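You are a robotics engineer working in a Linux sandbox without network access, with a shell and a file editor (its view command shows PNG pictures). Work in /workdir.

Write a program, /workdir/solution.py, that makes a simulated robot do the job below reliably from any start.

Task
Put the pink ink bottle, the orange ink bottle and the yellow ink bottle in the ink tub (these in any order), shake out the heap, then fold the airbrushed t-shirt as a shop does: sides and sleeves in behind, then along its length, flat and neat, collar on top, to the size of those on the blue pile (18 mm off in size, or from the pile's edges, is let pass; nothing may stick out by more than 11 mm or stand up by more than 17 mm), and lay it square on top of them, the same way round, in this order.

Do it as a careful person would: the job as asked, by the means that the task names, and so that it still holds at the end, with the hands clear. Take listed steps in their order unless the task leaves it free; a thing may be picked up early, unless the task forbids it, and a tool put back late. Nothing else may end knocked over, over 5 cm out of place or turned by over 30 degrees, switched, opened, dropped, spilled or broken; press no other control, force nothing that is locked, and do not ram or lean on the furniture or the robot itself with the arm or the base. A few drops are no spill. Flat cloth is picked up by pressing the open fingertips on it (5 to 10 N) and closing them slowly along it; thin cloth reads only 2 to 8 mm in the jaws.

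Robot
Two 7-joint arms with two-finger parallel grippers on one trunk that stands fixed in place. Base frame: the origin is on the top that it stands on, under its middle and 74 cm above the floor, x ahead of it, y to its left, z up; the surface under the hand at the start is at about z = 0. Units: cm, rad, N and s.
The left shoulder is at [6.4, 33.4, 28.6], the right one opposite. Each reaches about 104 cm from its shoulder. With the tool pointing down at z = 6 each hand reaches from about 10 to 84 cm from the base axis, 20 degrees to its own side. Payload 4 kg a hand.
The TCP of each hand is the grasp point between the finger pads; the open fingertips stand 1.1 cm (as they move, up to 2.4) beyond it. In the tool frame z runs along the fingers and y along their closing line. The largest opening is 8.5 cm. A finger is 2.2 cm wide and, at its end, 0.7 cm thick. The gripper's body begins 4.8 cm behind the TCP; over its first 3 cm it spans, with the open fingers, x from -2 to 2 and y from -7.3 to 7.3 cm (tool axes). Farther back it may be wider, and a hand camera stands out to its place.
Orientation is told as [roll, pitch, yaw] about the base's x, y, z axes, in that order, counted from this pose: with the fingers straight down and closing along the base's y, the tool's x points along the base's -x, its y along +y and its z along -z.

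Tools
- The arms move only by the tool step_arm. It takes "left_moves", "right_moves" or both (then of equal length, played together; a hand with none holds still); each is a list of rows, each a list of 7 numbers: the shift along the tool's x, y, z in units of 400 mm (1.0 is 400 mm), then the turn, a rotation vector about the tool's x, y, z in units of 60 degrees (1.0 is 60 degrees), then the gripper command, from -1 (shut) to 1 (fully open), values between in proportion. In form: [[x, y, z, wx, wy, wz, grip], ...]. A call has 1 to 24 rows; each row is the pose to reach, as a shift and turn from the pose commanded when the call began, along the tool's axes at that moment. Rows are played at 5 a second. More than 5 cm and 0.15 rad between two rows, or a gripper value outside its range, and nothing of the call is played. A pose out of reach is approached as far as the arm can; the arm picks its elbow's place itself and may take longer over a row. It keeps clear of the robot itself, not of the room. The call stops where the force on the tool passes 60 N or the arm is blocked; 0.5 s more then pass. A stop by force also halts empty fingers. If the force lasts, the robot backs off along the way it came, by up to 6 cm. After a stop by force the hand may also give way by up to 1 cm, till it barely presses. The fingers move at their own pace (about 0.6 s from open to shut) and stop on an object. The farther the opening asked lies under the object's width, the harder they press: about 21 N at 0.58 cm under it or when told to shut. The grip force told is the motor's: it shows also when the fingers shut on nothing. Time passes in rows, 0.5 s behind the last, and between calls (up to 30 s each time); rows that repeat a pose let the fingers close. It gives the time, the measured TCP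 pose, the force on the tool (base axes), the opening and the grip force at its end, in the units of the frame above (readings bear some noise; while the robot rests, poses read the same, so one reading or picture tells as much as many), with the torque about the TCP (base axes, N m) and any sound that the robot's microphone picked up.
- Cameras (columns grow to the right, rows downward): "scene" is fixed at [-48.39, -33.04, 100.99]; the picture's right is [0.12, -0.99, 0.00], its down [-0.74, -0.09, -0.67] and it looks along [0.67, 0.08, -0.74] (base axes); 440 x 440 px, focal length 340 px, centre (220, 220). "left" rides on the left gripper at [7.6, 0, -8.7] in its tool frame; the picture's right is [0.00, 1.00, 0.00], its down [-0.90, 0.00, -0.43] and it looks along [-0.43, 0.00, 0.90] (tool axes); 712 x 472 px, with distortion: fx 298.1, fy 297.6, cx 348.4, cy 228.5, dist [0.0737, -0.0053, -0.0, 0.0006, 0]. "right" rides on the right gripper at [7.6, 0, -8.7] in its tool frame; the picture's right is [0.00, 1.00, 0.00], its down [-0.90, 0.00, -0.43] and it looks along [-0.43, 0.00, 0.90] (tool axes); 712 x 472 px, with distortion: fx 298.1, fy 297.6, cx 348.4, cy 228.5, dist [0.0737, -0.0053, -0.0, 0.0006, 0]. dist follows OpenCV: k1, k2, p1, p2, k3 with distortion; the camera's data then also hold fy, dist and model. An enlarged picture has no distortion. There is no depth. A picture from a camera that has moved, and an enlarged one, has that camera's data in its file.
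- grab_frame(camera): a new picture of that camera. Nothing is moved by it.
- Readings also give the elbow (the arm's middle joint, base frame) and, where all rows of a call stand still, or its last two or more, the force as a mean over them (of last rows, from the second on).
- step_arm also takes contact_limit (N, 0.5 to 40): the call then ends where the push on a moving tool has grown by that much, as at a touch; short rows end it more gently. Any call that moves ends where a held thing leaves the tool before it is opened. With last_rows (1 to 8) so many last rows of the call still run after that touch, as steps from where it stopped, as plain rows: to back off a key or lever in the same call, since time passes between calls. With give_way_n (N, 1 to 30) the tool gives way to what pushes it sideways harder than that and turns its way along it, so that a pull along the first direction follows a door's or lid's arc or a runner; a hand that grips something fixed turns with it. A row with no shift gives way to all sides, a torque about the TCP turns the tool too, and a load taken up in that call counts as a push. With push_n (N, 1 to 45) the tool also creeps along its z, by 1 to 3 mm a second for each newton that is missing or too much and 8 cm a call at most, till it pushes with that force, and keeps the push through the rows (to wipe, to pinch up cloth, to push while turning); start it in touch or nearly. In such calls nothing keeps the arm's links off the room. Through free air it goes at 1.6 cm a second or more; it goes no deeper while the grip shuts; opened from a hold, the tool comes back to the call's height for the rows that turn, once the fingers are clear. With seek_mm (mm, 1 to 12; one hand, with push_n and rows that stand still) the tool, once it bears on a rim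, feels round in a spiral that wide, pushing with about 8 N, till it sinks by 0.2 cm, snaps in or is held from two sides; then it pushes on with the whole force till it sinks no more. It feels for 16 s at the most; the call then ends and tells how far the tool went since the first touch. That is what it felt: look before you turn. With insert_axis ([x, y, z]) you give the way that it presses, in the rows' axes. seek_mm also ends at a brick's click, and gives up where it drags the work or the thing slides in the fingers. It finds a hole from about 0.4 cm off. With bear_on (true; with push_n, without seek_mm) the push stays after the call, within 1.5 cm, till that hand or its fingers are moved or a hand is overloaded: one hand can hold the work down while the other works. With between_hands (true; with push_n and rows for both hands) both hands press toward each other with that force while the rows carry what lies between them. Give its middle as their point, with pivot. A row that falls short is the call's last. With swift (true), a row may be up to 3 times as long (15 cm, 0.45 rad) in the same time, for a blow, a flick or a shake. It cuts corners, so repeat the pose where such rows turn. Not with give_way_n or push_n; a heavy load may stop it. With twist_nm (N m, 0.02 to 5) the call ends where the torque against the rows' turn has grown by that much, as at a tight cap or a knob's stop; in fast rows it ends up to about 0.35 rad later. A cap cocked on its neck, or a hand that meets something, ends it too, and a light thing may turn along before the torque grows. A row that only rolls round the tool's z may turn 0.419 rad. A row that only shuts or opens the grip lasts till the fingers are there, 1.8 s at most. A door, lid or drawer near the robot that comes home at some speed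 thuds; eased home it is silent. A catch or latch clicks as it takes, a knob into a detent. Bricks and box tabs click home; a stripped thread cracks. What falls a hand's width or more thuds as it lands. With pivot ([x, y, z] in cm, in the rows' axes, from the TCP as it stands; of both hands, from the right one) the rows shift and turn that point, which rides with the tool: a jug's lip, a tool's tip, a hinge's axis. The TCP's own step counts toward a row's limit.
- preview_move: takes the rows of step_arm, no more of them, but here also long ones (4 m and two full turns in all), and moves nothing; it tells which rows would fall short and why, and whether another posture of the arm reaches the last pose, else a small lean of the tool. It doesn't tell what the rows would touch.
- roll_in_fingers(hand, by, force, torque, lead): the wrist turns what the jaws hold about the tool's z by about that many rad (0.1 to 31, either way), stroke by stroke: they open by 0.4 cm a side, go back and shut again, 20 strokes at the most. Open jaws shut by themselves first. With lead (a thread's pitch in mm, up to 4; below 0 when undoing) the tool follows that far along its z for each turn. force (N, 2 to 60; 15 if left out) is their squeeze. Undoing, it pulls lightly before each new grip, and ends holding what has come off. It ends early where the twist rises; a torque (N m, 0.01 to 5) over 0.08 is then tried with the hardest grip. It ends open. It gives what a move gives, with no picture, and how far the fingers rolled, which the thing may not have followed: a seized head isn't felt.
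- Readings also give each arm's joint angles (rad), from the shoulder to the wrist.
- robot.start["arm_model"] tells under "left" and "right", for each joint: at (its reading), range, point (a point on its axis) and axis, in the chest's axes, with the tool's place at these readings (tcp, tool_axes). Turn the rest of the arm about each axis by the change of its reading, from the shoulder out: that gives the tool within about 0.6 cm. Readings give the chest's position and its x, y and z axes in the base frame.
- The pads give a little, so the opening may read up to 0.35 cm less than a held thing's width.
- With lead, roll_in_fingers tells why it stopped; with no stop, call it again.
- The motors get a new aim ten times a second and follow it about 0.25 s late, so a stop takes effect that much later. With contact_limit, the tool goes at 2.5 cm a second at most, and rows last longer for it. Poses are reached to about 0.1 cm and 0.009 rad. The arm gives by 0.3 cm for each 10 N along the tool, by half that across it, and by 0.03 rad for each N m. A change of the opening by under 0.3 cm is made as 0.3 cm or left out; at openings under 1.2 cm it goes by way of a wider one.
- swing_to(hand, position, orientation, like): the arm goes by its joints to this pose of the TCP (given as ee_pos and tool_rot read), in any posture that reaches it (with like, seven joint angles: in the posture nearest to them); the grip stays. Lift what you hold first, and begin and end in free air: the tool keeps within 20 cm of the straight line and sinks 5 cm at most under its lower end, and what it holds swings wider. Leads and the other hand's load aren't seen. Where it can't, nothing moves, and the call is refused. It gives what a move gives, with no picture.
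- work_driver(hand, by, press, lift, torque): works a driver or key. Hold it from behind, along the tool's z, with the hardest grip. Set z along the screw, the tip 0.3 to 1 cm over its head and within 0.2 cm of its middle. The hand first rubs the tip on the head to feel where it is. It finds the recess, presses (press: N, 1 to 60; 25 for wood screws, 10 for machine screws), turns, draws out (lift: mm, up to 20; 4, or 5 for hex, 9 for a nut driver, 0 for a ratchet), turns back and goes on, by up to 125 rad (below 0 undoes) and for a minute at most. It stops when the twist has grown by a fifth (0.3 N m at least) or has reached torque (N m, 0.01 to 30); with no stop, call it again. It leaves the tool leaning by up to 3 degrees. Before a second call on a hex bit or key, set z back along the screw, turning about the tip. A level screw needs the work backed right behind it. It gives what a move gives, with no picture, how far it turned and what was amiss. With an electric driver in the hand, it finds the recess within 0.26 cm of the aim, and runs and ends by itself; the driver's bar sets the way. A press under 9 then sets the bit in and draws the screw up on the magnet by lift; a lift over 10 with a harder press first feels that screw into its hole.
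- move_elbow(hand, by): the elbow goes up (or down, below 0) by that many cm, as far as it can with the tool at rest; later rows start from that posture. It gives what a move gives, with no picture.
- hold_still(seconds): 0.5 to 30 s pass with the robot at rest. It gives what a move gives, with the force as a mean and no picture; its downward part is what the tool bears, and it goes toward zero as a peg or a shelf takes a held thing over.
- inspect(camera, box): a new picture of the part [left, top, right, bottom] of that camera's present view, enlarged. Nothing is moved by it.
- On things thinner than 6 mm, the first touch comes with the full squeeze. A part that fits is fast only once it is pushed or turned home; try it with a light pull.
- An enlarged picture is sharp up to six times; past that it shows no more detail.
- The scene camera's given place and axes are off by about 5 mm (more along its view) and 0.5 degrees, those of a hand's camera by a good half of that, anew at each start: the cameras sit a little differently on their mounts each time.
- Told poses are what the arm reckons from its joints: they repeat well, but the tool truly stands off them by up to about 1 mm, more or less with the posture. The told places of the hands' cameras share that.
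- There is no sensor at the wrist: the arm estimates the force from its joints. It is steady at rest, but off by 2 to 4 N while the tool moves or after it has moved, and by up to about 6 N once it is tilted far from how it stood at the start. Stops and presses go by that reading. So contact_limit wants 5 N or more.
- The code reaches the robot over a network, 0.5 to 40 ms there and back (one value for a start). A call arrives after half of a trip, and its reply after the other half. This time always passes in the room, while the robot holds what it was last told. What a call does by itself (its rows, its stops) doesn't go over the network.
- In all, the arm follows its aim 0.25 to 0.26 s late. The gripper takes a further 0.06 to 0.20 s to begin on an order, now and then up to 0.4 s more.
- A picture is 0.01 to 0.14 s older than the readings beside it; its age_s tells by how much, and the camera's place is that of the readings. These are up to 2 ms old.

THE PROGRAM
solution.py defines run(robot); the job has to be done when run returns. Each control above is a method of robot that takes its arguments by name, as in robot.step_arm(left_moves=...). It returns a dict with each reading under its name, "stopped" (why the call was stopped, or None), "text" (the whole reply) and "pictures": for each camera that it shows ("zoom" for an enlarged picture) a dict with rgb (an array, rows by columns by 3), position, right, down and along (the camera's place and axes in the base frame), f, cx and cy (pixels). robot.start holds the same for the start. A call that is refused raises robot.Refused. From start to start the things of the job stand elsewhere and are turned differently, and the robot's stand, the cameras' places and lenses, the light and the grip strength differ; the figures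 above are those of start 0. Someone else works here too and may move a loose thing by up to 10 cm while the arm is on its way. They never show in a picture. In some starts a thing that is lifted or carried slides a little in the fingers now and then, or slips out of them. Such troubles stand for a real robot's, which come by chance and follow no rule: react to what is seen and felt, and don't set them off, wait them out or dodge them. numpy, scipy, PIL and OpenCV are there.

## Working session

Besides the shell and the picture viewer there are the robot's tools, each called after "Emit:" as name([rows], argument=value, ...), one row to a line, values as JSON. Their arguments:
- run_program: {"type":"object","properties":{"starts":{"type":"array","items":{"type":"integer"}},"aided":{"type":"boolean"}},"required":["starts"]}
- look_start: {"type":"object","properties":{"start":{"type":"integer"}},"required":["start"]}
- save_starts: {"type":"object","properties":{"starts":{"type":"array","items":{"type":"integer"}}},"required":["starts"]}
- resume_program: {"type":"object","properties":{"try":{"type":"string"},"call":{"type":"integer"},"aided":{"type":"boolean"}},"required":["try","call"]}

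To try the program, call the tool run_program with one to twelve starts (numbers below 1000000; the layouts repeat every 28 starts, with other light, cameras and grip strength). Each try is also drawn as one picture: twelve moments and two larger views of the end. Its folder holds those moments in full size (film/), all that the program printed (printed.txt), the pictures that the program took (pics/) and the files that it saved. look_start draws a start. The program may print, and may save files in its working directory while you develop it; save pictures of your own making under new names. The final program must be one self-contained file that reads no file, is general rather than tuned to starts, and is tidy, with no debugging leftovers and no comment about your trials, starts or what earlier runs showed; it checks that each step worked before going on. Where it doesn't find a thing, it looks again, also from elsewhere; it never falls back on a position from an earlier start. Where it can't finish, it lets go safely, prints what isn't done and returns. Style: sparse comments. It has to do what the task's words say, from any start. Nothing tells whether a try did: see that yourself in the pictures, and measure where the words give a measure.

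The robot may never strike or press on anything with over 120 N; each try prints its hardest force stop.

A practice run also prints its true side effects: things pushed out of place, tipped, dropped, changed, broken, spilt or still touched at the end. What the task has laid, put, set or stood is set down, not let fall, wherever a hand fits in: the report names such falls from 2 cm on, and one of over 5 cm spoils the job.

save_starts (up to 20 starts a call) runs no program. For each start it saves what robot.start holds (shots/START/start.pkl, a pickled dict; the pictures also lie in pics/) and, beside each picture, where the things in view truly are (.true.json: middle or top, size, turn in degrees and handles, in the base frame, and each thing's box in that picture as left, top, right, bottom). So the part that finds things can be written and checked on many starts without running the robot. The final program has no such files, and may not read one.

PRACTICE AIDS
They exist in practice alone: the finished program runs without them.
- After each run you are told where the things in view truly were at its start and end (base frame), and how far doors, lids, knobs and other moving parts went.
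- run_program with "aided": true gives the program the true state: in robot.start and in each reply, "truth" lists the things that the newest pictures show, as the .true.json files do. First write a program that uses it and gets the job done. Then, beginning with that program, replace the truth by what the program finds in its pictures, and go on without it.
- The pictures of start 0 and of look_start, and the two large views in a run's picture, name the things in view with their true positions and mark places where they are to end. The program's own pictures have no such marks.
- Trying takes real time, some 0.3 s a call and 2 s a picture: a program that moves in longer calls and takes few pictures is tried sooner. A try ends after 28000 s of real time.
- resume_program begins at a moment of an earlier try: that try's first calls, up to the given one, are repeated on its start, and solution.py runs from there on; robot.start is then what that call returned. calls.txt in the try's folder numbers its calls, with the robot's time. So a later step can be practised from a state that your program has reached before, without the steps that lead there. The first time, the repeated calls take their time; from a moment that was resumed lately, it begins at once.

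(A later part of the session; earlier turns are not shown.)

```bash
cd /workdir && cat src/p1*.py src/p2*.py
```

```text
"""Tidy the ink bottles away, shake out the t-shirt, fold it and lay it on the pile.

Lengths are in cm, angles in rad, all in the base frame. A hand's state is the vector
[x, y, z, yaw, lean x, lean y, opening]: yaw is where the camera side faces, lean is
the tilt of the fingers from straight down.
"""
import itertools

import cv2
import numpy as np
from scipy import ndimage, optimize
from scipy.spatial.transform import Rotation

HANDS = ('left', 'right')
OTHER = {'left': 'right', 'right': 'left'}
SHOULDER = {'left': np.array([6., 33., 28.58]), 'right': np.array([6., -33., 28.58])}
JOINT_SIGN = {'left': np.array([-1, 1, 1, 1, 1, 1, 1]), 'right': np.array([1, 1, -1, 1, -1, 1, -1])}
JOINT_RANGE = np.array([3., 2.17, 3., 2.53, 3., 2.04, 3.])
UPPER_ARM, FOREARM, WRIST_TO_TCP = 42.08, 31.43, 30.95
OPEN = 8.5
CAMERA_AT = np.array([7.6, 0., -8.7])
CAMERA_AXES = np.array([[0., 1., 0.], [-.903, 0., -.43], [-.43, 0., .903]])
MAST = np.array([[-.5 - .266 * (z - 12), 0., z, 2.8] for z in range(12, 80, 5)] + [[-14., 0., 88., 11.]])


class Failed(Exception):
    """A step that cannot be completed."""


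class Slipped(Failed):
    """A hand has lost what it held."""


# ---------------------------------------------------------------- geometry

def norm(v):
    return np.linalg.norm(v, axis=-1)


def unit(v):
    v = np.asarray(v, float)
    return v / (norm(v)[..., None] + 1e-9)


def wrap(a):
    return (a + np.pi) % (2 * np.pi) - np.pi


def heading(a):
    return np.stack([np.cos(a), np.sin(a)], -1)


def angle(v):
    v = np.asarray(v)
    return np.arctan2(v[..., 1], v[..., 0])


def perp(v):
    v = np.asarray(v)
    return np.stack([-v[..., 1], v[..., 0]], -1)


def at_height(xy, z):
    xy = np.asarray(xy, float)[..., :2]
    return np.concatenate([xy, np.broadcast_to(z, xy.shape[:-1])[..., None]], -1)


def product(*ranges):
    return np.stack(np.meshgrid(*ranges, indexing='ij'), -1).reshape(-1, len(ranges)).astype(float)


def to_world(frame, local):
    """Points given in a frame [x, y, angle], in the base frame."""
    frame, local = np.asarray(frame, float), np.asarray(local, float)
    e = heading(frame[..., 2])
    return frame[..., :2] + local[..., :1] * e + local[..., 1:2] * perp(e)


def to_local(frame, points):
    frame = np.asarray(frame, float)
    e, d = heading(frame[..., 2]), np.asarray(points, float)[..., :2] - frame[..., :2]
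    return np.stack([(d * e).sum(-1), (d * perp(e)).sum(-1)], -1)


def rot(x, y, z):
    v = np.stack(np.broadcast_arrays(x, y, z), -1).astype(float)
    return Rotation.from_rotvec(v.reshape(-1, 3)).as_matrix().reshape(v.shape[:-1] + (3, 3))


def state(xy, z, yaw, lean=(0., 0.), opening=OPEN):
    xy, lean = np.asarray(xy, float), np.asarray(lean, float)
    return np.stack(np.broadcast_arrays(xy[..., 0], xy[..., 1], z, yaw, lean[..., 0], lean[..., 1], opening),
                    -1).astype(float)


def changed(s, shift=(0., 0., 0.), z=None, opening=None):
    s = np.array(s, float)
    s[..., :len(shift)] += shift
    if z is not None:
        s[..., 2] = z
    if opening is not None:
        s[..., 6] = opening
    return s


def tool_axes(s):
    return rot(s[..., 5], -s[..., 4], 0) @ rot(0, 0, s[..., 3]) * [1, -1, -1]


def azimuth(hand, xy):
    return angle(np.asarray(xy)[..., :2] - SHOULDER[hand][:2])


def tip_length(opening):
    """How far the fingertips stand beyond the TCP."""
    return 2.4 - 1.3 * (np.maximum(np.asarray(opening) - 1., 0) / 7.5) ** 2.15


# ---------------------------------------------------------------- the arms and the room

HAND_BALLS = np.array([  # x, y, share of the opening added to y, z, radius (tool frame)
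    [0, 0, 0, -31, 6.], [0, 0, 0, -24, 4.9], [0, 0, 0, -18, 4.7], [0, 0, 0, -12, 4.2], [0, 0, 0, -8.5, 3.6],
    [5.5, 3, 0, -17, 2.4], [5.5, -3, 0, -17, 2.4], [7.4, 0, 0, -10, 2.8],
    [0, 3.6, .18, -7, 2.2], [0, -3.6, -.18, -7, 2.2], [0, 1.3, .5, -3, 1.4], [0, -1.3, -.5, -3, 1.4],
    [0, .4, .5, .3, 1.], [0, -.4, -.5, .3, 1.]])
BALL_RADII = np.r_[7.5, 7., 7., 7., 7.8, 6., 5.5, 5.5, HAND_BALLS[:, 4]]


def arm_balls(hand, s, elbow):
    """The centres of the balls that fill the arm."""
    shoulder, axes = SHOULDER[hand], tool_axes(s)
    wrist = s[..., :3] - WRIST_TO_TCP * axes[..., 2]
    local = np.stack(np.broadcast_arrays(HAND_BALLS[:, 0], HAND_BALLS[:, 1] + HAND_BALLS[:, 2] * s[..., 6:],
                                         HAND_BALLS[:, 3]), -1)
    return np.concatenate([
        shoulder + (elbow - shoulder)[..., None, :] * np.linspace(0, 1, 5)[:, None],
        elbow[..., None, :] + (wrist - elbow)[..., None, :] * np.array([.25, .5, .75])[:, None],
        s[..., None, :3] + local @ np.swapaxes(axes, -1, -2)], -2)


def posture(hand, s):
    """The joint angles and balls of the arm with its elbow up, and the slack to its limits."""
    axes = tool_axes(s)
    v = s[..., :3] - WRIST_TO_TCP * axes[..., 2] - SHOULDER[hand]
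    reach, q1 = norm(v), angle(v)
    q4 = np.arccos(np.clip((reach ** 2 - UPPER_ARM ** 2 - FOREARM ** 2) / (2 * UPPER_ARM * FOREARM), -1, 1))
    q2 = np.arctan2(norm(v[..., :2]), v[..., 2]) - np.arctan2(FOREARM * np.sin(q4), UPPER_ARM + FOREARM * np.cos(q4))
    m = rot(0, -q2 - q4, 0) @ rot(0, 0, -q1) @ axes
    side = np.where(m[..., 0, 2] < 0, -1, 1)
    q5, q6 = angle(side[..., None] * m[..., :2, 2]), side * np.arccos(np.clip(m[..., 2, 2], -1, 1))
    q7 = np.arctan2(-side * m[..., 2, 1], side * m[..., 2, 0])
    elbow = SHOULDER[hand] + UPPER_ARM * at_height(heading(q1) * np.sin(q2)[..., None], np.cos(q2))
    twist = np.where(np.abs(q6) < .5, np.abs(wrap(q5 + q7)) + .3, np.abs(q7))
    joints = np.min([2.7 - np.abs(q1), 2.1 - q2, 2. - np.abs(q6), 2.85 - twist, 3.3 - np.abs(s[..., 3] - q1)], 0)
    slack = np.min([1.5 * (72.8 - reach), 1.5 * (reach - 25.), norm(v[..., :2]) - 12., 25 * joints], 0)
    return np.stack([q1, q2, 0 * q1, q4, q5, q6, q7], -1) * JOINT_SIGN[hand], arm_balls(hand, s, elbow), slack


def follow(hand, joints, rows):
    """The balls and the slack along the rows, for an arm that moves its joints as little as it can."""
    q, elbows, slack = np.array(joints) * JOINT_SIGN[hand], [], []
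    for place, goal in zip(rows[:, :3] - SHOULDER[hand], tool_axes(rows) * [-1, -1, 1]):
        for share in (1 / 4, 1 / 3, 1 / 2, 1.):
            axes, points, spins = np.eye(3), [np.zeros(3)], []
            for i, length in enumerate((0, 0, UPPER_ARM, 0, FOREARM, 0, WRIST_TO_TCP)):
                c, s = np.cos(q[i]), np.sin(q[i])
                spins.append(axes[:, 2 - i % 2])
                axes = axes @ ([[c, 0, s], [0, 1, 0], [-s, 0, c]] if i % 2 else [[c, -s, 0], [s, c, 0], [0, 0, 1]])
                points.append(points[-1] + length * axes[:, 2])
            jacobian = np.hstack([np.cross(spins, points[-1] - points[:-1]) / 100, spins]).T
            turn = goal @ axes.T
            error = np.r_[(place - points[-1]) / 100, (turn - turn.T)[[2, 0, 1], [1, 2, 0]] / 2]
            q = q + share * jacobian.T @ np.linalg.solve(jacobian @ jacobian.T + 1e-5 * np.eye(6), error)
        elbows.append(SHOULDER[hand] + points[3])
        slack.append(25 * (JOINT_RANGE - np.abs(q)).min())
    return arm_balls(hand, rows, np.array(elbows)), np.array(slack)


def arm_gap(balls, other):
    gap = norm(balls[..., :, None, :] - other[..., None, :, :]) - BALL_RADII[:, None] - BALL_RADII
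    return gap.min((-1, -2)) - 2.5


class Block:
    """An upright prism on the bench: a rectangle with rounded corners, and a height."""

    def __init__(self, frame, size, height, radius=0.):
        self.frame, self.size = np.array(frame, float), np.array(size, float)
        self.height, self.radius = height, radius

    @property
    def xy(self):
        return self.frame[:2]

    def distance(self, xy):
        d = np.abs(to_local(self.frame, xy)) - self.size / 2
        return norm(np.maximum(d, 0)) + np.minimum(d.max(-1), 0) - self.radius

    def corners(self):
        return to_world(self.frame, np.array([[1, 1], [-1, 1], [-1, -1], [1, -1]]) * (self.size / 2 + self.radius))


class Lump:
    """An upright prism round some points of the bench."""
    NORMALS = heading(np.arange(16) * np.pi / 8)

    def __init__(self, points, height):
        self.xy, self.reach, self.height = points.mean(0), (points @ self.NORMALS.T).max(0), height

    def distance(self, xy):
        return (np.asarray(xy)[..., :2] @ self.NORMALS.T - self.reach).max(-1)


class Room:
    """The bench, the walls along it and whatever stands on it."""

    def __init__(self, bench, walls):
        self.bench, self.walls = bench, walls
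        self.things = {'mast': Block([-2, 0, 0], [12, 2], 12.5, 3.5)}
        for hand in HANDS:
            self.things[hand] = Block([*SHOULDER[hand][:2], 0], [0, 0], 28., 5.2)

    def wall_gap(self, xy):
        across = to_local(self.bench.frame, xy)[..., 1]
        return np.min([self.bench.size[1] / 2 - side * across for side in self.walls], 0)

    def free(self, xy, overhang=0., ignore=()):
        """How far a point on the bench is from everything that cloth should not lie on."""
        gaps = [thing.distance(xy) for name, thing in self.things.items() if name not in ignore]
        return np.min(gaps + [self.wall_gap(xy), overhang - self.bench.distance(xy)], 0)

    def clearance(self, hand, balls, ignore=()):
        """The gap between an arm and the room; near the bench and low things less of it is needed."""
        far, radii = balls[..., 3:, :], BALL_RADII[3:]
        gaps = [(self.wall_gap(far) - radii).min(-1) - .7, 3 * (balls[..., :-4, 2] - BALL_RADII[:-4]).min(-1)]
        for name, thing in self.things.items():
            if name not in ignore:
                side, above = thing.distance(far[..., 2:, :]), far[..., 2:, 2] - thing.height
                gap = (np.hypot(np.maximum(side, 0), np.maximum(above, 0)) - radii[2:]).min(-1)
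                gaps.append(gap - 1. if thing.height > 12 else 2 * gap)
        up = unit(MAST[-2, :3] - MAST[0, :3])
        nearest = MAST[0, :3] + np.clip((far - MAST[0, :3]) @ up, 0, 70)[..., None] * up
        mast = np.minimum(norm(far - nearest) - MAST[0, 3], norm(far - MAST[-1, :3]) - MAST[-1, 3])
        gaps += [(mast - radii).min(-1) - 1.5, (norm(far - SHOULDER[OTHER[hand]]) - radii).min(-1) - 9.]
        return np.min(gaps, 0)

    def margin(self, hand, s, other=None, ignore=()):
        """The least of the arm's slack to its limits and its clearance from the room and the other arm's balls."""
        _, balls, slack = posture(hand, s)
        margin = np.minimum(slack, self.clearance(hand, balls, ignore))
        return margin if other is None else np.minimum(margin, arm_gap(balls, other))


def subdivide(keys, step=4.6, turn=.135):
    """Rows that lead through the key states of one or both hands, in step with each other."""
    keys = {hand: np.asarray(k, float) for hand, k in keys.items()}
    counts = 1
    for k in keys.values():
        turns = Rotation.from_matrix(tool_axes(k[:-1] + .01 * np.diff(k, axis=0)) @ np.swapaxes(tool_axes(k[:-1]), 1, 2))
        needed = np.maximum(norm(np.diff(k[:, :3], axis=0)) / step, 100 * turns.magnitude() / turn)
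        counts = np.maximum(counts, np.ceil(needed - 1e-6).astype(int))
    return {hand: np.concatenate([np.linspace(a, b, n + 1)[1:] for a, b, n in zip(k, k[1:], counts)])
            for hand, k in keys.items()}


def arc(hand, a, b, radius=None, n=7):
    """Key states from a to b that swing round the shoulder."""
    centre, t = SHOULDER[hand][:2], np.linspace(0, 1, n)
    az = np.linspace(azimuth(hand, a), azimuth(hand, b), n)
    r = np.linspace(norm(a[:2] - centre), norm(b[:2] - centre), n)
    if radius is not None:
        r += (radius - r) * np.minimum(1, 3 * np.minimum(t, 1 - t))
    keys = np.linspace(a, b, n)
    keys[:, :2] = centre + r[:, None] * heading(az)
    lean = np.linspace(to_local([0, 0, az[0]], a[4:6]), to_local([0, 0, az[-1]], b[4:6]), n)
    keys[:, 4:6] = lean[:, :1] * heading(az) + lean[:, 1:] * perp(heading(az))
    return keys


LEANS = product(np.arange(-.45, 1.55, .15), [-.5, -.25, 0., .25, .5])


def fit_leans(room, hand, keys, fixed=(0,), other=None, ignore=()):
    """The keys with the least and smoothest leans that keep the arm clear and in reach, and their cost."""
    keys = np.asarray(keys, float)
    out = heading(azimuth(hand, keys))[:, None]
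    options = np.repeat(keys[:, None], len(LEANS), 1)
    options[..., 4:6] = LEANS[:, :1] * out + LEANS[:, 1:] * perp(out)
    for i in fixed:
        options[i] = keys[i]
    margin = room.margin(hand, options, None if other is None else other[..., None, :, :], ignore)
    cost = norm(options[..., 4:6]) ** 2 + .12 * np.maximum(5 - margin, 0) ** 2
    total, links = cost[0], []
    for i in range(1, len(keys)):
        length = max(norm(keys[i, :3] - keys[i - 1, :3]), 1.)
        step = total[:, None] + 40 / length * norm(options[i - 1, :, None, 4:6] - options[i, None, :, 4:6]) ** 2
        links.append(step.argmin(0))
        total = step.min(0) + cost[i]
    chosen = [total.argmin()]
    for link in links[::-1]:
        chosen.append(link[chosen[-1]])
    return options[np.arange(len(keys)), chosen[::-1]], total.min()


# ---------------------------------------------------------------- pictures

INKS = {'pink': (175, 228), 'orange': (250, 295), 'yellow': (295, 328)}  # hue, degrees


class View:
    """A picture with its camera; colours are told relative to the green of the bench."""

    def __init__(self, picture, hand=None, bench_colour=None):
        self.rgb = np.asarray(picture['rgb'])
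        self.position = np.array(picture['position'], float)
        self.axes = np.array([picture[k] for k in ('right', 'down', 'along')], float)
        self.focal = np.array([picture['f'], picture.get('fy') or picture['f']])
        self.centre = np.array([picture['cx'], picture['cy']])
        self.dist = np.zeros(5) if picture.get('dist') is None else np.array(picture['dist'], float)
        self.hand, self.post, self.hiders = hand, None, np.zeros((0, 4))
        smooth = cv2.GaussianBlur(self.rgb.astype(np.float32), (0, 0), .8)
        red, green, blue = np.moveaxis(smooth, -1, 0)
        clipped = (blue > 247) & (blue > green - 5) & (green > red + 30)
        blue[clipped] = np.maximum(blue, 1.85 * green - .85 * red)[clipped]
        log = np.log(smooth + 6)
        self.light = log.mean(-1)
        colour = np.stack([2 * log[..., 1] - log[..., 0] - log[..., 2], log[..., 2] - log[..., 0]], -1)
        self.bench_colour = self._bench_colour(colour, bench_colour)
        self.green, self.blue = np.moveaxis(colour - self.bench_colour, -1, 0)

    def _bench_colour(self, colour, known):
        colour = colour[::3, ::3][self.light[::3, ::3] > 3.9]
        estimate = known
        if known is None:
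            greenish = colour[(colour[:, 0] > .24) & (np.abs(colour[:, 1] - .08) < .28)]
            estimate = np.median(greenish, 0) if len(greenish) > 300 else np.array([.37, .08])
        for _ in range(3):
            near = colour[norm(colour - estimate) < .11]
            if len(near) > 800:
                estimate = np.median(near, 0)
        return estimate

    def pixel(self, points):
        d = (np.asarray(points, float) - self.position) @ self.axes.T
        xy = d[..., :2] / np.maximum(d[..., 2:], 1e-3)
        r2 = np.minimum((xy ** 2).sum(-1, keepdims=True), 4)
        xy = xy * (1 + self.dist[0] * r2 + self.dist[1] * r2 ** 2)
        return np.clip(xy * self.focal + self.centre, -9999, 9999)

    def ray(self, pixels):
        seen = (np.asarray(pixels, float) - self.centre) / self.focal
        xy = seen
        for _ in range(8):
            r2 = (xy ** 2).sum(-1, keepdims=True)
            xy = seen / (1 + self.dist[0] * r2 + self.dist[1] * r2 ** 2)
        return unit(at_height(xy, 1.) @ self.axes)

    def ground(self, pixels, z=0.):
        ray = self.ray(pixels)
        return self.position[:2] + ray[..., :2] * (z - self.position[2]) / np.minimum(ray[..., 2:], -1e-3)

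    def sample(self, layer, points):
        uv = self.pixel(points)
        return ndimage.map_coordinates(np.asarray(layer, np.float32), [uv[..., 1], uv[..., 0]], order=1)

    def sees(self, points):
        points = np.asarray(points, float)
        uv = self.pixel(points)
        seen = ((uv >= 1) & (uv <= np.array(self.rgb.shape[1::-1]) - 2)).all(-1)
        d = points[seen] - self.position
        clear = past_fingers(d @ self.axes.T) if self.hand else np.ones(len(d), bool)
        length, rays = norm(d), unit(d)
        for *centre, radius in self.hiders:
            offset = np.array(centre) - self.position
            along = rays @ offset
            nearest = np.clip(along, 0, length)
            clear &= offset @ offset - nearest * (2 * along - nearest) > radius ** 2
        seen[seen] = clear
        return seen

    def behind(self, block, xy):
        """Whether the block stands on these points of the bench or hides them."""
        rise = np.linspace(0, block.height, 5 if block.height > 6 else 3) / self.position[2]
        return np.min([block.distance(xy + share * (self.position[:2] - xy)) for share in rise], 0) < .4

    def bench(self):
        return (np.abs(self.green) < .15) & (np.abs(self.blue) < .15)

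    def shirt_blue(self):
        """From 0 on the bench to 1 on the shirts."""
        return np.clip((self.blue - .6 * self.green) / .42, 0, 1)

    def grey(self):
        return (np.abs(self.green + .35) < .19) & (np.abs(self.blue + .05) < .2)

    def inked(self, ink=None):
        """Where the picture is strongly pink, orange or yellow, or has one of these inks' hue."""
        green, blue = self.green + .35, self.blue + .09
        if ink is None:
            return (np.hypot(green, blue) > .55) & (blue < -.1) & (blue < -.8 * green)
        hue = np.degrees(np.arctan2(blue, green)) % 360
        return (np.hypot(green, blue) > .85) & (hue > INKS[ink][0]) & (hue < INKS[ink][1])

    def shirt(self):
        return np.maximum(self.shirt_blue(), self.inked())


def past_fingers(d):
    """Whether directions in a hand camera's axes pass the open gripper."""
    x, y = np.abs(d[..., 0]) / np.maximum(d[..., 2], 1e-3), d[..., 1] / np.maximum(d[..., 2], 1e-3)
    return (d[..., 2] > 0) & ((y < .12) | ((x < .29) & (y < .55)) | ((x > .7) & (y < .36)))


class Grid:
    """A top-down raster of part of the bench."""

    def __init__(self, points, border, cell):
        points = np.asarray(points, float).reshape(-1, 2)
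        self.origin, self.cell = points.min(0) - border, cell
        rows, columns = np.ceil((np.ptp(points, axis=0) + 2 * border) / cell).astype(int)
        self.xy = self.origin + cell * product(range(rows), range(columns)).reshape(rows, columns, 2)

    def sample(self, layer, xy, outside=0.):
        index = (np.asarray(xy, float)[..., :2] - self.origin) / self.cell
        flat = index.reshape(-1, 2).T
        return ndimage.map_coordinates(np.asarray(layer, np.float32), flat, order=1, cval=outside).reshape(index.shape[:-1])

    def disc(self, radius):
        size = 2 * int(round(radius / self.cell)) + 1
        return cv2.getStructuringElement(cv2.MORPH_ELLIPSE, (size, size))

    def opened(self, mask, radius):
        return cv2.morphologyEx(mask.astype(np.uint8), cv2.MORPH_OPEN, self.disc(radius)) > 0

    def closed(self, mask, radius):
        return cv2.morphologyEx(mask.astype(np.uint8), cv2.MORPH_CLOSE, self.disc(radius)) > 0

    def parts(self, mask, least):
        """The connected parts of at least that area, largest first."""
        labels, _ = ndimage.label(mask)
        areas = np.bincount(labels.ravel())[1:] * self.cell ** 2
        return [labels == i + 1 for i in np.argsort(-areas) if areas[i] >= least]

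    def area(self, mask):
        return mask.sum() * self.cell ** 2

    def outline(self, mask):
        contours, _ = cv2.findContours(mask.astype(np.uint8), cv2.RETR_EXTERNAL, cv2.CHAIN_APPROX_NONE)
        return self.origin + self.cell * max(contours, key=len)[:, 0, ::-1]

    def depth(self, mask):
        """Signed distance from the mask's edge, positive inside."""
        return self.cell * (ndimage.distance_transform_edt(mask) - ndimage.distance_transform_edt(~mask) + .5 - mask)


class Mosaic:
    """Views laid over a grid at height z; steep and near views count most, and blocks hide what is behind them."""

    def __init__(self, grid, views, z=0., blocks=()):
        points = at_height(grid.xy, z)
        self.parts, total = [], np.zeros(points.shape[:2])
        for view in views:
            seen = view.sees(points)
            for block in blocks:
                near = seen & (block.distance(grid.xy) < 1 + block.height * norm(view.position - points) / view.position[2])
                seen[near] = ~view.behind(block, grid.xy[near])
            d = view.position - points[seen]
            weight = (view.focal[0] / 5 / norm(d) * (d[:, 2] / norm(d)) ** 2) ** 4
            self.parts.append((view, seen, view.pixel(points[seen]).T[::-1], weight))
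            total[seen] += weight
        self.seen, self.total = total > 0, np.maximum(total, 1e-12)

    def __call__(self, layer_of):
        merged = np.zeros_like(self.total)
        for view, seen, pixels, weight in self.parts:
            merged[seen] += weight * ndimage.map_coordinates(np.asarray(layer_of(view), np.float32), pixels, order=1)
        return merged / self.total


def block_round(points, height):
    """The smallest rectangle round the points, its first axis the longer one."""
    centre, size, turn = cv2.minAreaRect(np.asarray(points, np.float32))
    if size[0] < size[1]:
        size, turn = size[::-1], turn + 90
    return Block([*centre, np.radians(turn)], size, height)


def find_bench(views):
    """The bench's top, and the long sides of it that may have a wall (a wall shades the top beside it)."""
    grid = Grid([[-110, -130], [130, 130]], 0, .5)
    parts = grid.parts(grid.opened(Mosaic(grid, views)(View.bench) > .5, 1.5), 300)
    if not parts:
        raise Failed('the bench is not in sight')
    bench = block_round(np.concatenate([grid.outline(part) for part in parts]), 0.)
    half, shade = bench.size / 2, {}
    for side in (-1, 1):
        along = np.arange(5 - half[0], half[0] - 5)
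        rim, inner = (at_height(to_world(bench.frame, product(along, [side * (half[1] - inset)])), 0.) for inset in (2, 16))
        darker = []
        for view in views:
            good = np.all([view.sees(p) & (view.sample(view.bench(), p) > .5) for p in (rim, inner)], 0)
            darker.extend((view.sample(view.light, inner) - view.sample(view.light, rim))[good])
        shade[side] = np.median(darker) if len(darker) > 10 else 0.
        if any(side * to_local(bench.frame, view.position)[1] > half[1] + 2 for view in views):
            shade[side] = -1.
    return bench, [side for side in shade if shade[side] > shade[-side] - .05]



def fit_rectangle(grid, evidence, size, height, free_size=False):
    """The rectangle that best parts the evidence (1 thing, -1 not, 0 unseen), and how well it does."""
    def weights(distance):
        return np.where(distance < -2, .3, -np.tanh(distance / .25) * (distance < 2))

    evidence, best = evidence.astype(np.float32), None
    patch = Grid([[0, 0]], grid.cell * np.ceil((norm(size) / 2 + 2) / grid.cell), grid.cell)
    for turn in np.arange(24) * np.pi / 24:
        kernel = weights(Block([0, 0, turn], size, 0).distance(patch.xy)).astype(np.float32)
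        score = cv2.filter2D(evidence, -1, kernel, borderType=cv2.BORDER_CONSTANT)
        if best is None or score.max() > best[0]:
            best = score.max(), [*grid.xy.reshape(-1, 2)[score.argmax()], turn]
    near = Block(best[1], size, 0).distance(grid.xy) < 5
    xy, evidence = grid.xy[near], evidence[near]

    def block(p):
        return Block(best[1] + p[:3] * [1, 1, .1], size + (p[3:] if free_size else 0), height)

    def misfit(p):
        w = weights(block(p).distance(xy))
        return -(w @ evidence) / np.abs(w).sum()

    count = 5 if free_size else 3
    simplex = np.vstack([np.zeros(count), .6 * np.eye(count)])
    fit = optimize.minimize(misfit, simplex[0], method='Nelder-Mead',
                            options={'initial_simplex': simplex, 'xatol': .04, 'fatol': 1e-3})
    return block(fit.x), -fit.fun
```

```bash
cd /workdir && cat src/p3*.py
```

```text
# ---------------------------------------------------------------- moving and looking

class Script(dict):
    """Rows of states for one or both hands, built up piece by piece."""

    def __init__(self, start):
        super().__init__({hand: np.zeros((0, 7)) for hand in start})
        self.last = {hand: np.array(s, float) for hand, s in start.items()}

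    def to(self, keys, step=4.6, turn=.135):
        keys = {hand: np.vstack([self.last[hand], keys[hand]]) for hand in self}
        for hand, rows in subdivide(keys, step, turn).items():
            self[hand], self.last[hand] = np.vstack([self[hand], rows]), rows[-1]
        return self

    def by(self, shift=(0., 0., 0.), z=None, opening=None, step=4.6):
        return self.to({hand: changed(s, shift, z, opening) for hand, s in self.last.items()}, step)

    def wait(self, rows):
        for _ in range(rows):
            self.by()
        return self


class Rig:
    """The robot: keeps track of what each hand was told, and plans its moves through free air."""

    def __init__(self, robot):
        self.robot, self.reading = robot, dict(robot.start)
        self.aim, self.colours, self.room, self.posts = {}, {}, None, {}
        for hand in HANDS:
            self.aim[hand] = self.measured(hand)

    def measured(self, hand):
        r = self.reading
        axes = Rotation.from_euler('xyz', r[hand + '_tool_rot']).as_matrix() * [-1, 1, -1]
        lean = unit(axes[:2, 2]) * np.arccos(np.clip(-axes[2, 2], -1, 1))
        yaw = angle((rot(-lean[1], lean[0], 0) @ axes)[:2, 0])
        position = np.array(r[hand + '_ee_pos'], float)
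        if hand in self.aim:
            near, opening = self.aim[hand][3], self.aim[hand][6]
        else:
            near = azimuth(hand, position) - .8 * JOINT_SIGN[hand][6] * r[hand + '_joint angles'][6]
            opening = min(self.width(hand), OPEN)
        return state(position, position[2], near + wrap(yaw - near), lean, opening)

    def width(self, hand):
        return self.reading[hand + '_width']

    def force(self, hand):
        return np.array(self.reading[hand + '_force'], float)

    def call(self, tool, **arguments):
        reply = getattr(self.robot, tool)(**arguments)
        self.reading.update(reply)
        return reply

    def script(self, *hands):
        return Script({hand: self.aim[hand] for hand in hands})

    def balls(self, hand):
        return arm_balls(hand, self.aim[hand], np.array(self.reading[hand + '_elbow'], float))

    def play(self, rows, **options):
        """Plays the hands' rows; returns why they were stopped, or None."""
        scale = 3 if options.get('swift') else 1
        while len(next(iter(rows.values()))):
            rows, moves = self.script(*rows).to(rows, 4.9 * scale, .145 * scale), {}
            for hand in rows:
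                now, axes = rows[hand][:24], tool_axes(self.aim[hand])
                turn = Rotation.from_matrix(axes.T @ tool_axes(now)).as_rotvec()
                moves[hand + '_moves'] = np.hstack([(now[:, :3] - self.aim[hand][:3]) @ axes / 40, turn / (np.pi / 3),
                                                    np.clip(2 * now[:, 6:] / OPEN - 1, -1, 1)]).tolist()
            stopped = self.call('step_arm', **moves, **options)['stopped']
            for hand in rows:
                now = rows[hand][:24]
                self.aim[hand] = now[norm(now[:, :3] - self.reading[hand + '_ee_pos']).argmin() if stopped else -1].copy()
                error = self.measured(hand) - self.aim[hand]
                if stopped or 'push_n' in options or norm(error[:3]) > 1.2 or norm(error[3:6]) > .06:
                    self.aim[hand] += error
                elif self.aim[hand][2] > 8 and self.aim[hand][6] > 3:
                    self.aim[hand] += .5 * error
            if stopped and 'left the tool' in stopped:
                raise Slipped(stopped)
            if stopped:
                return stopped
            rows = {hand: r[24:] for hand, r in rows.items()}
        return None

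    def margin(self, rows, ignore=(), alone=False, drift=False):
        """Row by row, the least margin of the moving hands, with their elbows up or drifting as they will."""
        arms = {hand: follow(hand, self.reading[hand + '_joint angles'], r) if drift else posture(hand, r)[1:]
                for hand, r in rows.items()}
        gaps = [np.minimum(slack, self.room.clearance(hand, balls, ignore)) for hand, (balls, slack) in arms.items()]
        if not alone:
            gaps.append(arm_gap(*(arms[hand][0] if hand in arms else self.balls(hand) for hand in HANDS)))
        return np.min(gaps, 0)

    def glide(self, rows, ignore=()):
        """Plays rows through free air, pausing to lift an elbow that would drift into something."""
        while len(next(iter(rows.values()))):
            astray = self.margin(rows, ignore, drift=True) < np.minimum(self.margin(rows, ignore), 3.) - 1.
            count = len(astray)
            if astray.any():
                aloft = np.flatnonzero(np.min([r[:, 2] for r in rows.values()], 0) > 8)
                before = aloft[aloft < astray.argmax() - 1]
                count = 1 + (before[-1] if len(before) else astray.argmax() + 1)
            stopped = self.play({hand: r[:count] for hand, r in rows.items()})
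            if stopped:
                raise Failed(stopped)
            rows = {hand: r[count:] for hand, r in rows.items()}
            if count < len(astray):
                for hand in rows:
                    self.settle(hand, 2.5)

    def settle(self, hand, allowed=5.):
        """Brings a wandering elbow back up."""
        joints, balls, _ = posture(hand, self.aim[hand])
        twisted = np.abs(joints - self.reading[hand + '_joint angles']).max() > 1.2 and abs(joints[5]) > .4
        if self.aim[hand][2] > 8 and (twisted or norm(balls[4] - self.reading[hand + '_elbow']) > allowed):
            self.swing(hand, self.aim[hand])

    def let_go(self, hand, low=3.5):
        """Lowers what the hand may still hold, opens it and takes it up."""
        if self.aim[hand][6] < 1 and self.width(hand) > .15 and self.aim[hand][2] > low:
            try:
                self.play(self.script(hand).by(z=min(self.aim[hand][2], low + 11)))
                self.play(self.script(hand).by(z=low, step=.5), contact_limit=7)
            except Slipped:
                pass
        self.play(self.script(hand).by(opening=max(self.aim[hand][6], 5.)).wait(2)
                  .by(z=max(self.aim[hand][2], low + 12)).by(opening=OPEN))

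    def unwind(self):
        """Rolls each hand until its camera faces away from its shoulder, the middle of the wrist's range."""
        keys = {}
        for hand in HANDS:
            keys[hand] = self.aim[hand].copy()
            keys[hand][3], keys[hand][6] = azimuth(hand, keys[hand]), OPEN
        self.play(self.script(*HANDS).to(keys))

    def way(self, hand, goal, other, floor=0., ignore=()):
        """The shortest way to a state that clears the room and the other arm's balls, and its margin."""
        start = self.aim[hand]
        ends = self.room.margin(hand, np.array([start, goal]), other, ignore)
        need, best = min(2.5, ends.min() - .2), None
        lowest = max(floor, min(start[2], goal[2]) + 3, 10.)
        options = [[goal]] if min(start[2], goal[2]) >= max(floor, 10.) else []
        for radius in (None, 52., 62.):
            for z in (lowest, max(lowest, 20.), max(lowest, 30.), max(lowest, 42.)):
                a, b = changed(start, z=max(start[2], z)), changed(goal, z=max(goal[2], z))
                a[6] = goal[6] if start[6] > goal[6] > 3 else start[6]
                options.append(np.vstack([arc(hand, a, b, radius), goal]))
        for refit in (False, True):
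            for keys in options[::3] if refit else options:
                if refit:
                    keys = fit_leans(self.room, hand, np.vstack([start, keys]), (0, -1), other, ignore)[0][1:]
                script = Script({hand: start}).to({hand: keys})
                margin = self.room.margin(hand, script[hand], other, ignore).min()
                score = 30 * min(margin - need, 0) - len(script[hand])
                if best is None or score > best[0]:
                    best = score, script, margin
            if best[2] >= need:
                break
        return best[1], best[2] - min(need, 0.)

    def travel(self, hand, goal, floor=0., ignore=(), sight=None, gap=1.):
        """Takes a hand to a state through free air; the other arm first makes room if it has to."""
        script, margin = self.way(hand, goal, self.balls(OTHER[hand]), floor, ignore)
        if margin < gap or sight is not None:
            alone, free = self.way(hand, goal, None, floor, ignore)
            if self.make_room(OTHER[hand], (alone if free > margin + .5 else script)[hand], sight):
                script, margin = self.way(hand, goal, self.balls(OTHER[hand]), floor, ignore)
        if margin < -.5:
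            raise Failed(f'the {hand} arm finds no clear way')
        self.glide(script, ignore)
        if norm(self.aim[hand][:3] - goal[:3]) > 1 and self.aim[hand][2] > 8:
            self.swing(hand, goal)
        if norm(self.aim[hand][:3] - goal[:3]) > 1:
            raise Failed(f'the {hand} arm did not get there')

    def swing(self, hand, goal):
        orientation = Rotation.from_matrix(tool_axes(goal) * [-1, 1, -1]).as_euler('xyz')
        try:
            self.call('swing_to', hand=hand, position=goal[:3].tolist(), orientation=orientation.tolist(),
                      like=posture(hand, goal)[0].tolist())
        except self.robot.Refused:
            return
        self.aim[hand] = self.measured(hand)

    def posts_of(self, hand):
        """Clear states high over the bench, to look from or to wait at."""
        if hand not in self.posts:
            az, r, z, out, side, roll = product(np.arange(-2.4, 2.5, .2), [34, 43, 52, 61, 70, 79], [26, 38, 50, 62, 72],
                                                [.1, .4, .7, 1.], [-.4, 0, .4], [-1.6, -.8, 0, .8, 1.6]).T
            e = heading(az)
            posts = state(SHOULDER[hand][:2] + r[:, None] * e, z, az + roll, out[:, None] * e + side[:, None] * perp(e))
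            posts = posts[self.room.bench.distance(posts) < 12]
            self.posts[hand] = posts[self.room.margin(hand, posts) > 4]
        return self.posts[hand]

    def effort(self, hand, states):
        d = states - self.aim[hand]
        return np.maximum(norm(d[..., :3]), 33 * norm(d[..., 3:6]))

    def make_room(self, hand, rows, sight=None):
        """Moves an idle hand off the other arm's rows and its lines of sight; says whether it had to."""
        busy = posture(OTHER[hand], rows[np.linspace(0, len(rows) - 1, min(len(rows), 14)).astype(int)])[1]

        def room_left(balls):
            gap = np.min([arm_gap(balls, b) for b in busy], 0)
            if sight is not None:
                gap = np.minimum(gap, (norm(balls[..., 3:, None, :] - sight) - BALL_RADII[3:, None]).min((-1, -2)))
            return gap

        if room_left(self.balls(hand)) > 3:
            return False
        posts = self.posts_of(hand)
        posts = posts[np.abs(posts[:, 3] - azimuth(hand, posts)) < .1][::2]
        score = np.minimum(room_left(posture(hand, posts)[1]), 12) - .03 * self.effort(hand, posts)
        for goal in posts[np.argsort(-score)[:40:4]]:
            script, margin = self.way(hand, changed(goal, opening=OPEN * (self.aim[hand][6] > 1)), self.balls(OTHER[hand]))
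            if margin > 0:
                self.glide(script)
                self.settle(hand)
                return True
        return False

    def view(self, camera, picture=None):
        picture = picture or self.call('grab_frame', camera=camera)['pictures'][camera]
        view = View(picture, camera if camera in HANDS else None, self.colours.get(camera))
        self.colours[camera] = view.bench_colour
        hiders = [MAST, [[-2, 0, 6, 8.5]]]
        for hand in HANDS:
            balls = np.column_stack([self.balls(hand), BALL_RADII])
            hiders += [balls[:5] if hand == camera else balls, [[*SHOULDER[hand][:2], z, 5.8] for z in range(2, 27, 6)]]
        view.hiders, view.post = np.concatenate(hiders), np.copy(self.aim.get(camera))
        return view

    def sight(self, hand, posts, points):
        """How well each point is seen from each post: 0 if hidden, more if near and from above."""
        axes = tool_axes(posts)
        eye = posts[:, :3] + axes @ CAMERA_AT
        d = points - eye[:, None]
        local = d @ (axes @ CAMERA_AXES.T)
        x, y = (local[..., i] / np.maximum(local[..., 2], 1e-3) for i in (0, 1))
        seen = (local[..., 2] > 0) & (np.abs(x) < 1.) & (y > -.68) & ((y < .09) | ((np.abs(x) < .25) & (y < .48)))
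        length = norm(d)
        for foot, radius in [(SHOULDER[h][:2], 8.) for h in HANDS] + [(np.array([-2., 0.]), 5.)]:
            t = np.clip(((foot - eye[:, None, :2]) * d[..., :2]).sum(-1) / (norm(d[..., :2]) ** 2 + 1e-6), 0, 1)
            nearest = eye[:, None] + t[..., None] * d
            seen &= (norm(nearest[..., :2] - foot) > radius) | (t > .97)
        return seen * (d[..., 2] / length) ** 2 * (50 / length) ** .5

    def look(self, points, hands=HANDS, avoid=(), apart=8.):
        """Goes where the points are best seen from, and returns the view."""
        options = []
        for hand in hands:
            posts = self.posts_of(hand)
            sight = self.sight(hand, posts, points)
            score = (sight > 0).mean(1) * 2 + sight.mean(1) - .0012 * self.effort(hand, posts)
            for place in avoid:
                score -= apart / 40 * (norm(posts[:, :3] - place[:3]) < apart)
            options += [(score[i], hand, posts[i]) for i in np.argsort(-score)[:12:3]]
        for _, hand, post in sorted(options, key=lambda option: -option[0]):
            eye = post[:3] + tool_axes(post) @ CAMERA_AT
            some = points[np.linspace(0, len(points) - 1, min(len(points), 12)).astype(int)]
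            try:
                self.travel(hand, post, sight=np.linspace(eye, some, 8).reshape(-1, 3))
            except Failed:
                continue
            return self.view(hand)
        raise Failed('no place to look from')

    def survey(self, views, thorough):
        """Adds views from both hands until every part of the bench has been seen about that well."""
        half = self.room.bench.size / 2
        spots = at_height(to_world(self.room.bench.frame, product(np.linspace(-half[0] - 3, half[0] + 3, 24),
                                                                 np.linspace(2 - half[1], half[1] - 2, 11))), 0.)
        spots = spots[self.room.free(spots, 9) > 1]
        known = np.zeros(len(spots))
        for _ in range(5):
            options = []
            for hand in HANDS:
                posts = self.posts_of(hand)[::3]
                gain = np.maximum(np.minimum(self.sight(hand, posts, spots), thorough) - known, 0).mean(1)
                gain -= .0002 * self.effort(hand, posts)
                options += [(gain[i], hand, posts[i]) for i in np.argsort(-gain)[:9:3]]
            for gain, hand, post in sorted(options, key=lambda option: -option[0]):
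                if gain < .012:
                    return
                try:
                    self.travel(hand, post)
                except Failed:
                    continue
                views.append(self.view(hand))
                known = np.maximum(known, self.sight(hand, post[None], spots)[0] * views[-1].sees(spots))
                break
```

```bash
cd /workdir && cat src/p4*.py
```

```text
# ---------------------------------------------------------------- the things on the bench

TUB_SIZE, TUB_HEIGHT = np.array([15., 13.]), 4.5
PILE_SIZE, PILE_HEIGHT = np.array([23., 21.]), 4.1  # the size only starts the search
BOTTLE_RADIUS, BOTTLE_HEIGHT = 1.8, 9.9


def standing(xy):
    return Block([*xy, 0], [0, 0], BOTTLE_HEIGHT + .4, BOTTLE_RADIUS)


def find_tub(room, views, near):
    grid = Grid(near, 16, .3)
    evidence = np.minimum(*(Mosaic(grid, views, z)(lambda view: 1. * view.grey() - view.bench()) for z in (.3, TUB_HEIGHT)))
    evidence[room.bench.distance(grid.xy) > 0] = 0
    tub, match = fit_rectangle(grid, evidence, TUB_SIZE, TUB_HEIGHT)
    return tub if match > .4 else None


def find_pile(views, near, height=PILE_HEIGHT):
    """The top shirt of the pile, its frame pointing from the print to the collar, and how clearly it was seen."""
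    grid = Grid(near, 24, .25)
    mosaic = Mosaic(grid, views, height - 1.4)
    cloth = mosaic(lambda view: np.maximum(view.shirt(), ~view.bench() & (view.light < 4.2)))
    pile, match = fit_rectangle(grid, (2 * cloth - 1) * mosaic.seen, PILE_SIZE, height + .2, True)
    printed = (mosaic(View.inked) > .5) & (pile.distance(grid.xy) < 0)
    if grid.area(printed) < 25:
        return pile, 0.
    quarters = np.round(wrap(angle(pile.xy - grid.xy[printed].mean(0)) - pile.frame[2]) / (np.pi / 2))
    pile.frame[2] += quarters * np.pi / 2
    pile.size = pile.size[::-1] if quarters % 2 else pile.size
    return pile, match


def find_things(room, views):
    """Enters the pile, the heap, the tub and the rags in the room; returns what was not found."""
    grid = Grid(room.bench.corners(), 2, .5)
    mosaic, on_bench = Mosaic(grid, views, 2.), room.bench.distance(grid.xy) < 1
    blue = grid.opened((mosaic(View.shirt_blue) > .7) & on_bench, 1.)
    inked = (mosaic(View.inked) > .5) & on_bench
    shirts = []
    for part in grid.parts(grid.opened(blue | inked, 2.5), 70):
        if grid.area(part & blue) > 100:
            shirts.append(part)
        else:
            whole = ndimage.binary_dilation(part, iterations=12, mask=inked)
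            room.things[f'rag {len(room.things)}'] = Lump(grid.outline(whole), 5.5)
    piles = [find_pile(views, grid.xy[part].mean(0)) for part in shirts]
    if piles and max(match for _, match in piles) > .4:
        room.things['pile'] = max(piles, key=lambda found: found[1])[0]
        heaps = [part for part in shirts if room.things['pile'].distance(grid.xy[part].mean(0)) > 0]
        if heaps:
            room.things['heap'] = Lump(grid.outline(heaps[0]), 9.)
    grey = np.minimum(mosaic(View.grey), 1 - 4 * mosaic(View.bench)) > .5
    for part in grid.parts(grid.opened(grey & (room.bench.distance(grid.xy) < -3), 2.), 50):
        tub = find_tub(room, views, grid.xy[part].mean(0))
        if tub:
            room.things['tub'] = tub
            break
    spot_bottles(room, views, INKS)
    return [name for name in ('pile', 'heap', 'tub', *INKS) if name not in room.things]


def ink_spot(room, view, ink):
    """The pixel in the middle of a bottle's coloured body, or None."""
    _, _, stats, pixels = cv2.connectedComponentsWithStats(view.inked(ink).astype(np.uint8))
    coloured = [thing for name, thing in room.things.items() if name.startswith(('pile', 'heap', 'rag'))]
    for i in 1 + np.argsort(-stats[1:, 4])[:8]:
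        point, low = at_height(view.ground(pixels[i], 5.), 5.), view.ground(pixels[i], 3.)
        area = stats[i, 4] * (norm(point - view.position) / view.focal[0]) ** 2
        around = point + np.array([[1.5, 0, 0], [-1.5, 0, 0], [0, 1.5, 0], [0, -1.5, 0]])
        if (2.5 < area < 28 and view.sees(around).all() and room.bench.distance(point) < 0
                and all(thing.distance(low) > 1.5 for thing in coloured)):
            return pixels[i]
    return None


def spot_bottles(room, views, inks):
    """Enters each bottle, as standing, where its best view shows it; returns the inks that were seen."""
    seen = []
    for ink in inks:
        places, quality = [], []
        for view in views:
            pixel = ink_spot(room, view, ink)
            if pixel is not None:
                xy = view.ground(pixel, 5.)
                places.append(xy + .5 * unit(xy - view.position[:2]))
                quality.append(view.ray(pixel)[2] ** 4 * 20 / view.position[2])
        if places:
            votes = (norm(np.array(places)[:, None] - places) < 4).sum(1)
            room.things[ink] = standing(places[np.argmax(votes + quality)])
            seen.append(ink)
    return seen


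def look_round(rig):
    """Maps the bench and everything on it."""
    views = [rig.view(camera, rig.robot.start['pictures'][camera]) for camera in ('scene', *HANDS)]
    rig.room = Room(*find_bench(views))
    rig.unwind()
    views += [rig.view(hand) for hand in HANDS]
    for thorough in (.55, .9, 1.3):
        rig.survey(views, thorough)
        rig.room, rig.posts = Room(*find_bench(views)), {}
        missing = find_things(rig.room, views)
        if not missing:
            return
    raise Failed('not found: ' + ', '.join(missing))


# ---------------------------------------------------------------- the bottles

TUB_SPOTS = np.array([[-3.4, -2.4], [3.4, -2.4], [0., 2.6]])
BOTTLE_LEANS = np.array([-.785, -.6, -.45, -.3, -.15, 0., .15, .3, .45, .6, .785, .95])
BOTTLE_HOLD, HOVER = 7., 13.


def rate_holds(room, hand, options, ignore):
    margin = np.minimum(room.margin(hand, options, ignore=ignore), room.margin(hand, changed(options, (0, 0, HOVER))))
    return np.minimum(margin, 4) + 4 * np.minimum(margin - 1, 0) - .3 * np.abs(options[..., 3] - azimuth(hand, options))


def upright_holds(room, hand, xy, z, opening, ignore):
    """For each lean of the hand, the score and the state of its best hold on a bottle that stands at xy."""
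    yaw = azimuth(hand, xy) + np.arange(-2.6, 2.61, .13)
    options = state(xy, z, yaw, BOTTLE_LEANS[:, None, None] * heading(yaw), opening)
    score = rate_holds(room, hand, options, ignore)
    return score.max(1), options[np.arange(len(options)), score.argmax(1)]


def bottle_holds(room, hand, ink):
    """As upright_holds; a lying bottle is taken aslant, so that the opposite slant stands it up."""
    bottle = room.things[ink]
    if bottle.height > BOTTLE_HEIGHT:
        return upright_holds(room, hand, bottle.xy, BOTTLE_HOLD, 6., (ink,))
    az = azimuth(hand, bottle.xy)
    yaw = az + wrap(bottle.frame[2] + np.pi * (BOTTLE_LEANS < 0) - az)
    options = state(to_world(bottle.frame, [1., 0.]), 2.55, yaw, -.785 * heading(bottle.frame[2]), 6.)
    return rate_holds(room, hand, options, (ink,)) - 99 * (np.abs(BOTTLE_LEANS) != .785), options


def plan_bottle(room, inks, spots):
    """The bottle to move next, the hand, the spot in the tub, and the states that take it and set it down."""
    options = []
    for hand in HANDS:
        puts = {spot: upright_holds(room, hand, to_world(room.things['tub'].frame, TUB_SPOTS[spot]), BOTTLE_HOLD + .4, 5., ())
                for spot in spots}
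        for ink in inks:
            ease, takes = bottle_holds(room, hand, ink)
            for spot, (put_ease, put) in puts.items():
                score = ease + put_ease - 2 * np.abs(BOTTLE_LEANS)
                best = score.argmax()
                options.append((score[best], ink, hand, spot, takes[best], put[best], best))
    score, *plan = max(options, key=lambda option: option[0])
    if score < -12:
        raise Failed('no hand can move the bottles')
    return plan


def find_bottle(rig, ink, near):
    """Looks for a bottle from two sides, which tells whether it stands or lies."""
    room, sightings, posts = rig.room, [], []
    for reach in (10, 10, 22, 40, 40):
        points = at_height(near + reach * product([-1, 0, 1], [-1, 0, 1]), 3.)
        view = rig.look(points[room.bench.distance(points) < 3], avoid=posts, apart=28.)
        posts.append(view.post)
        pixel = ink_spot(room, view, ink)
        if pixel is not None:
            sightings.append((view, pixel))
            near = view.ground(pixel, 4.)
        if len(sightings) == 2:
            break
    else:
        raise Failed(f'the {ink} bottle is not in sight')
    views = [view for view, _ in sightings]
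    spread = [norm(np.subtract(*(view.ground(pixel, z) for view, pixel in sightings))) for z in (2.6, 6.2)]
    if spread[1] < spread[0]:
        spot_bottles(room, views, [ink])
        return
    body = np.mean([view.ground(pixel, 2.6) for view, pixel in sightings], 0)
    turns = np.arange(72) * np.pi / 36
    inside, outside = product(np.arange(-5.4, 3.3, .6), [-1.2, 0, 1.2]), product(np.arange(-5.4, 5.6, 1.), [-2.5, 2.5])
    frames = at_height(np.broadcast_to(body, (72, 2)), turns)[:, None]
    score = sum(sign * view.sample(view.bench(), at_height(to_world(frames, local), BOTTLE_RADIUS)).mean(1)
                for view in views for sign, local in ((-1, inside), (1, np.vstack([outside, [[5., 0]] * 6]))))
    turn = angle((np.exp(20 * (score - score.max()))[:, None] * heading(turns)).sum(0))
    room.things[ink] = Block([*body - heading(turn), turn], [BOTTLE_HEIGHT - 2, 1.6], 2 * BOTTLE_RADIUS, 1.)


def find_tub_again(rig, view=None):
    """Updates the tub's place, with the bottles in it; returns how far it has moved."""
    room = rig.room
    old = room.things['tub']
    tub = view and find_tub(room, [view], old.xy)
    if not tub or norm(tub.xy - old.xy) > 2:
        around = at_height(old.xy + 14 * product([-1, 0, 1], [-1, 0, 1]), 2.)
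        hands = [hand for hand in HANDS if rig.aim[hand][6] > 3]
        tub = find_tub(room, [rig.look(around, hands), rig.view('scene'), *([view] if view else [])], old.xy)
    if not tub:
        raise Failed('the tub is not in sight')
    if norm(tub.xy - old.xy) < 2:
        return 0.
    tub.frame[2] = old.frame[2] + wrap(2 * (tub.frame[2] - old.frame[2])) / 2
    for ink in INKS:
        if ink in room.things and old.distance(room.things[ink].xy) < 0:
            room.things[ink] = standing(to_world(tub.frame, to_local(old.frame, room.things[ink].xy)))
    room.things['tub'] = tub
    return norm(tub.corners() - old.corners()).max()


def take_bottle(rig, ink, hand, take):
    """Picks a bottle up; False if things are not where they were."""
    room = rig.room
    rig.travel(hand, changed(take, (0, 0, HOVER), opening=OPEN), floor=18.)
    before = {name: room.things[name] for name in INKS}
    if before[ink].height > BOTTLE_HEIGHT:
        seen = spot_bottles(room, [rig.view(hand)], [name for name in INKS if before[name].height > BOTTLE_HEIGHT])
        if ink not in seen:
            find_bottle(rig, ink, before[ink].xy)
        if ink not in seen or any(norm(room.things[name].xy - before[name].xy) > 2 for name in seen):
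            return False
        take = changed(take, room.things[ink].xy - take[:2])
    rig.settle(hand)
    stopped = rig.play(rig.script(hand).to({hand: [changed(take, (0, 0, 7)), take]}, 3.))
    if not stopped:
        rig.play(rig.script(hand).by(opening=0.).wait(3))
    if stopped or abs(rig.width(hand) - 2 * BOTTLE_RADIUS) > .5:
        raise Failed(f'the {ink} bottle was missed')
    return True


def set_bottle(rig, ink, hand, spot, lean):
    """Carries the held bottle over the tub and stands it on its spot."""
    room = rig.room
    for _ in range(3):
        xy = to_world(room.things['tub'].frame, TUB_SPOTS[spot])
        put = upright_holds(room, hand, xy, BOTTLE_HOLD + .4, 5., ())[1][lean]
        rig.travel(hand, changed(put, (0, 0, HOVER), opening=0.), floor=BOTTLE_HOLD + HOVER)
        view = rig.view(hand)
        view.hiders = np.vstack([view.hiders, [[*changed(rig.aim[hand], (0, 0, z))[:3], 2.3] for z in (-6, -4, -2, 0, 2)]])
        if find_tub_again(rig, view) < 1.5 and norm(rig.aim[hand][:2] - xy) < 1:
            break
    put[:2] = to_world(room.things['tub'].frame, TUB_SPOTS[spot])
    rig.settle(hand)
    rig.play(rig.script(hand).to({hand: [changed(put, (0, 0, 9), opening=0.), changed(put, (0, 0, 2.5), opening=0.)]}))
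    rig.play(rig.script(hand).by(z=put[2] - 1.8, step=.4), contact_limit=6)
    rig.play(rig.script(hand).by(opening=5.).wait(2).by((0, 0, HOVER)).by(opening=OPEN).wait(2))
    room.things[ink] = standing(put[:2])
    if not spot_bottles(room, [rig.view(hand)], [ink]) or room.things['tub'].distance(room.things[ink].xy) > -1:
        raise Failed(f'the {ink} bottle is not in the tub')


def tidy_bottles(rig):
    room = rig.room
    for _ in range(14):
        tub = room.things['tub']
        inks = [ink for ink in INKS if tub.distance(room.things[ink].xy) > -1]
        if not inks:
            return
        gaps = np.min([room.things[ink].distance(to_world(tub.frame, TUB_SPOTS)) for ink in INKS], 0)
        ink, hand, spot, take, _, lean = plan_bottle(room, inks, np.argsort(-gaps)[:len(inks)])
        try:
            if take_bottle(rig, ink, hand, take):
                del room.things[ink]
                rig.play(rig.script(hand).by(z=BOTTLE_HOLD + HOVER + .4))
                set_bottle(rig, ink, hand, spot, lean)
        except Failed as trouble:
            print('Looking for the bottle again:', trouble)
            near = rig.aim[hand][:2].copy() if isinstance(trouble, Slipped) or ink not in room.things else room.things[ink].xy
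            rig.let_go(hand, BOTTLE_HOLD)
            room.things[ink] = standing(near)
            find_bottle(rig, ink, near)
    raise Failed('the bottles are not all in the tub')
```

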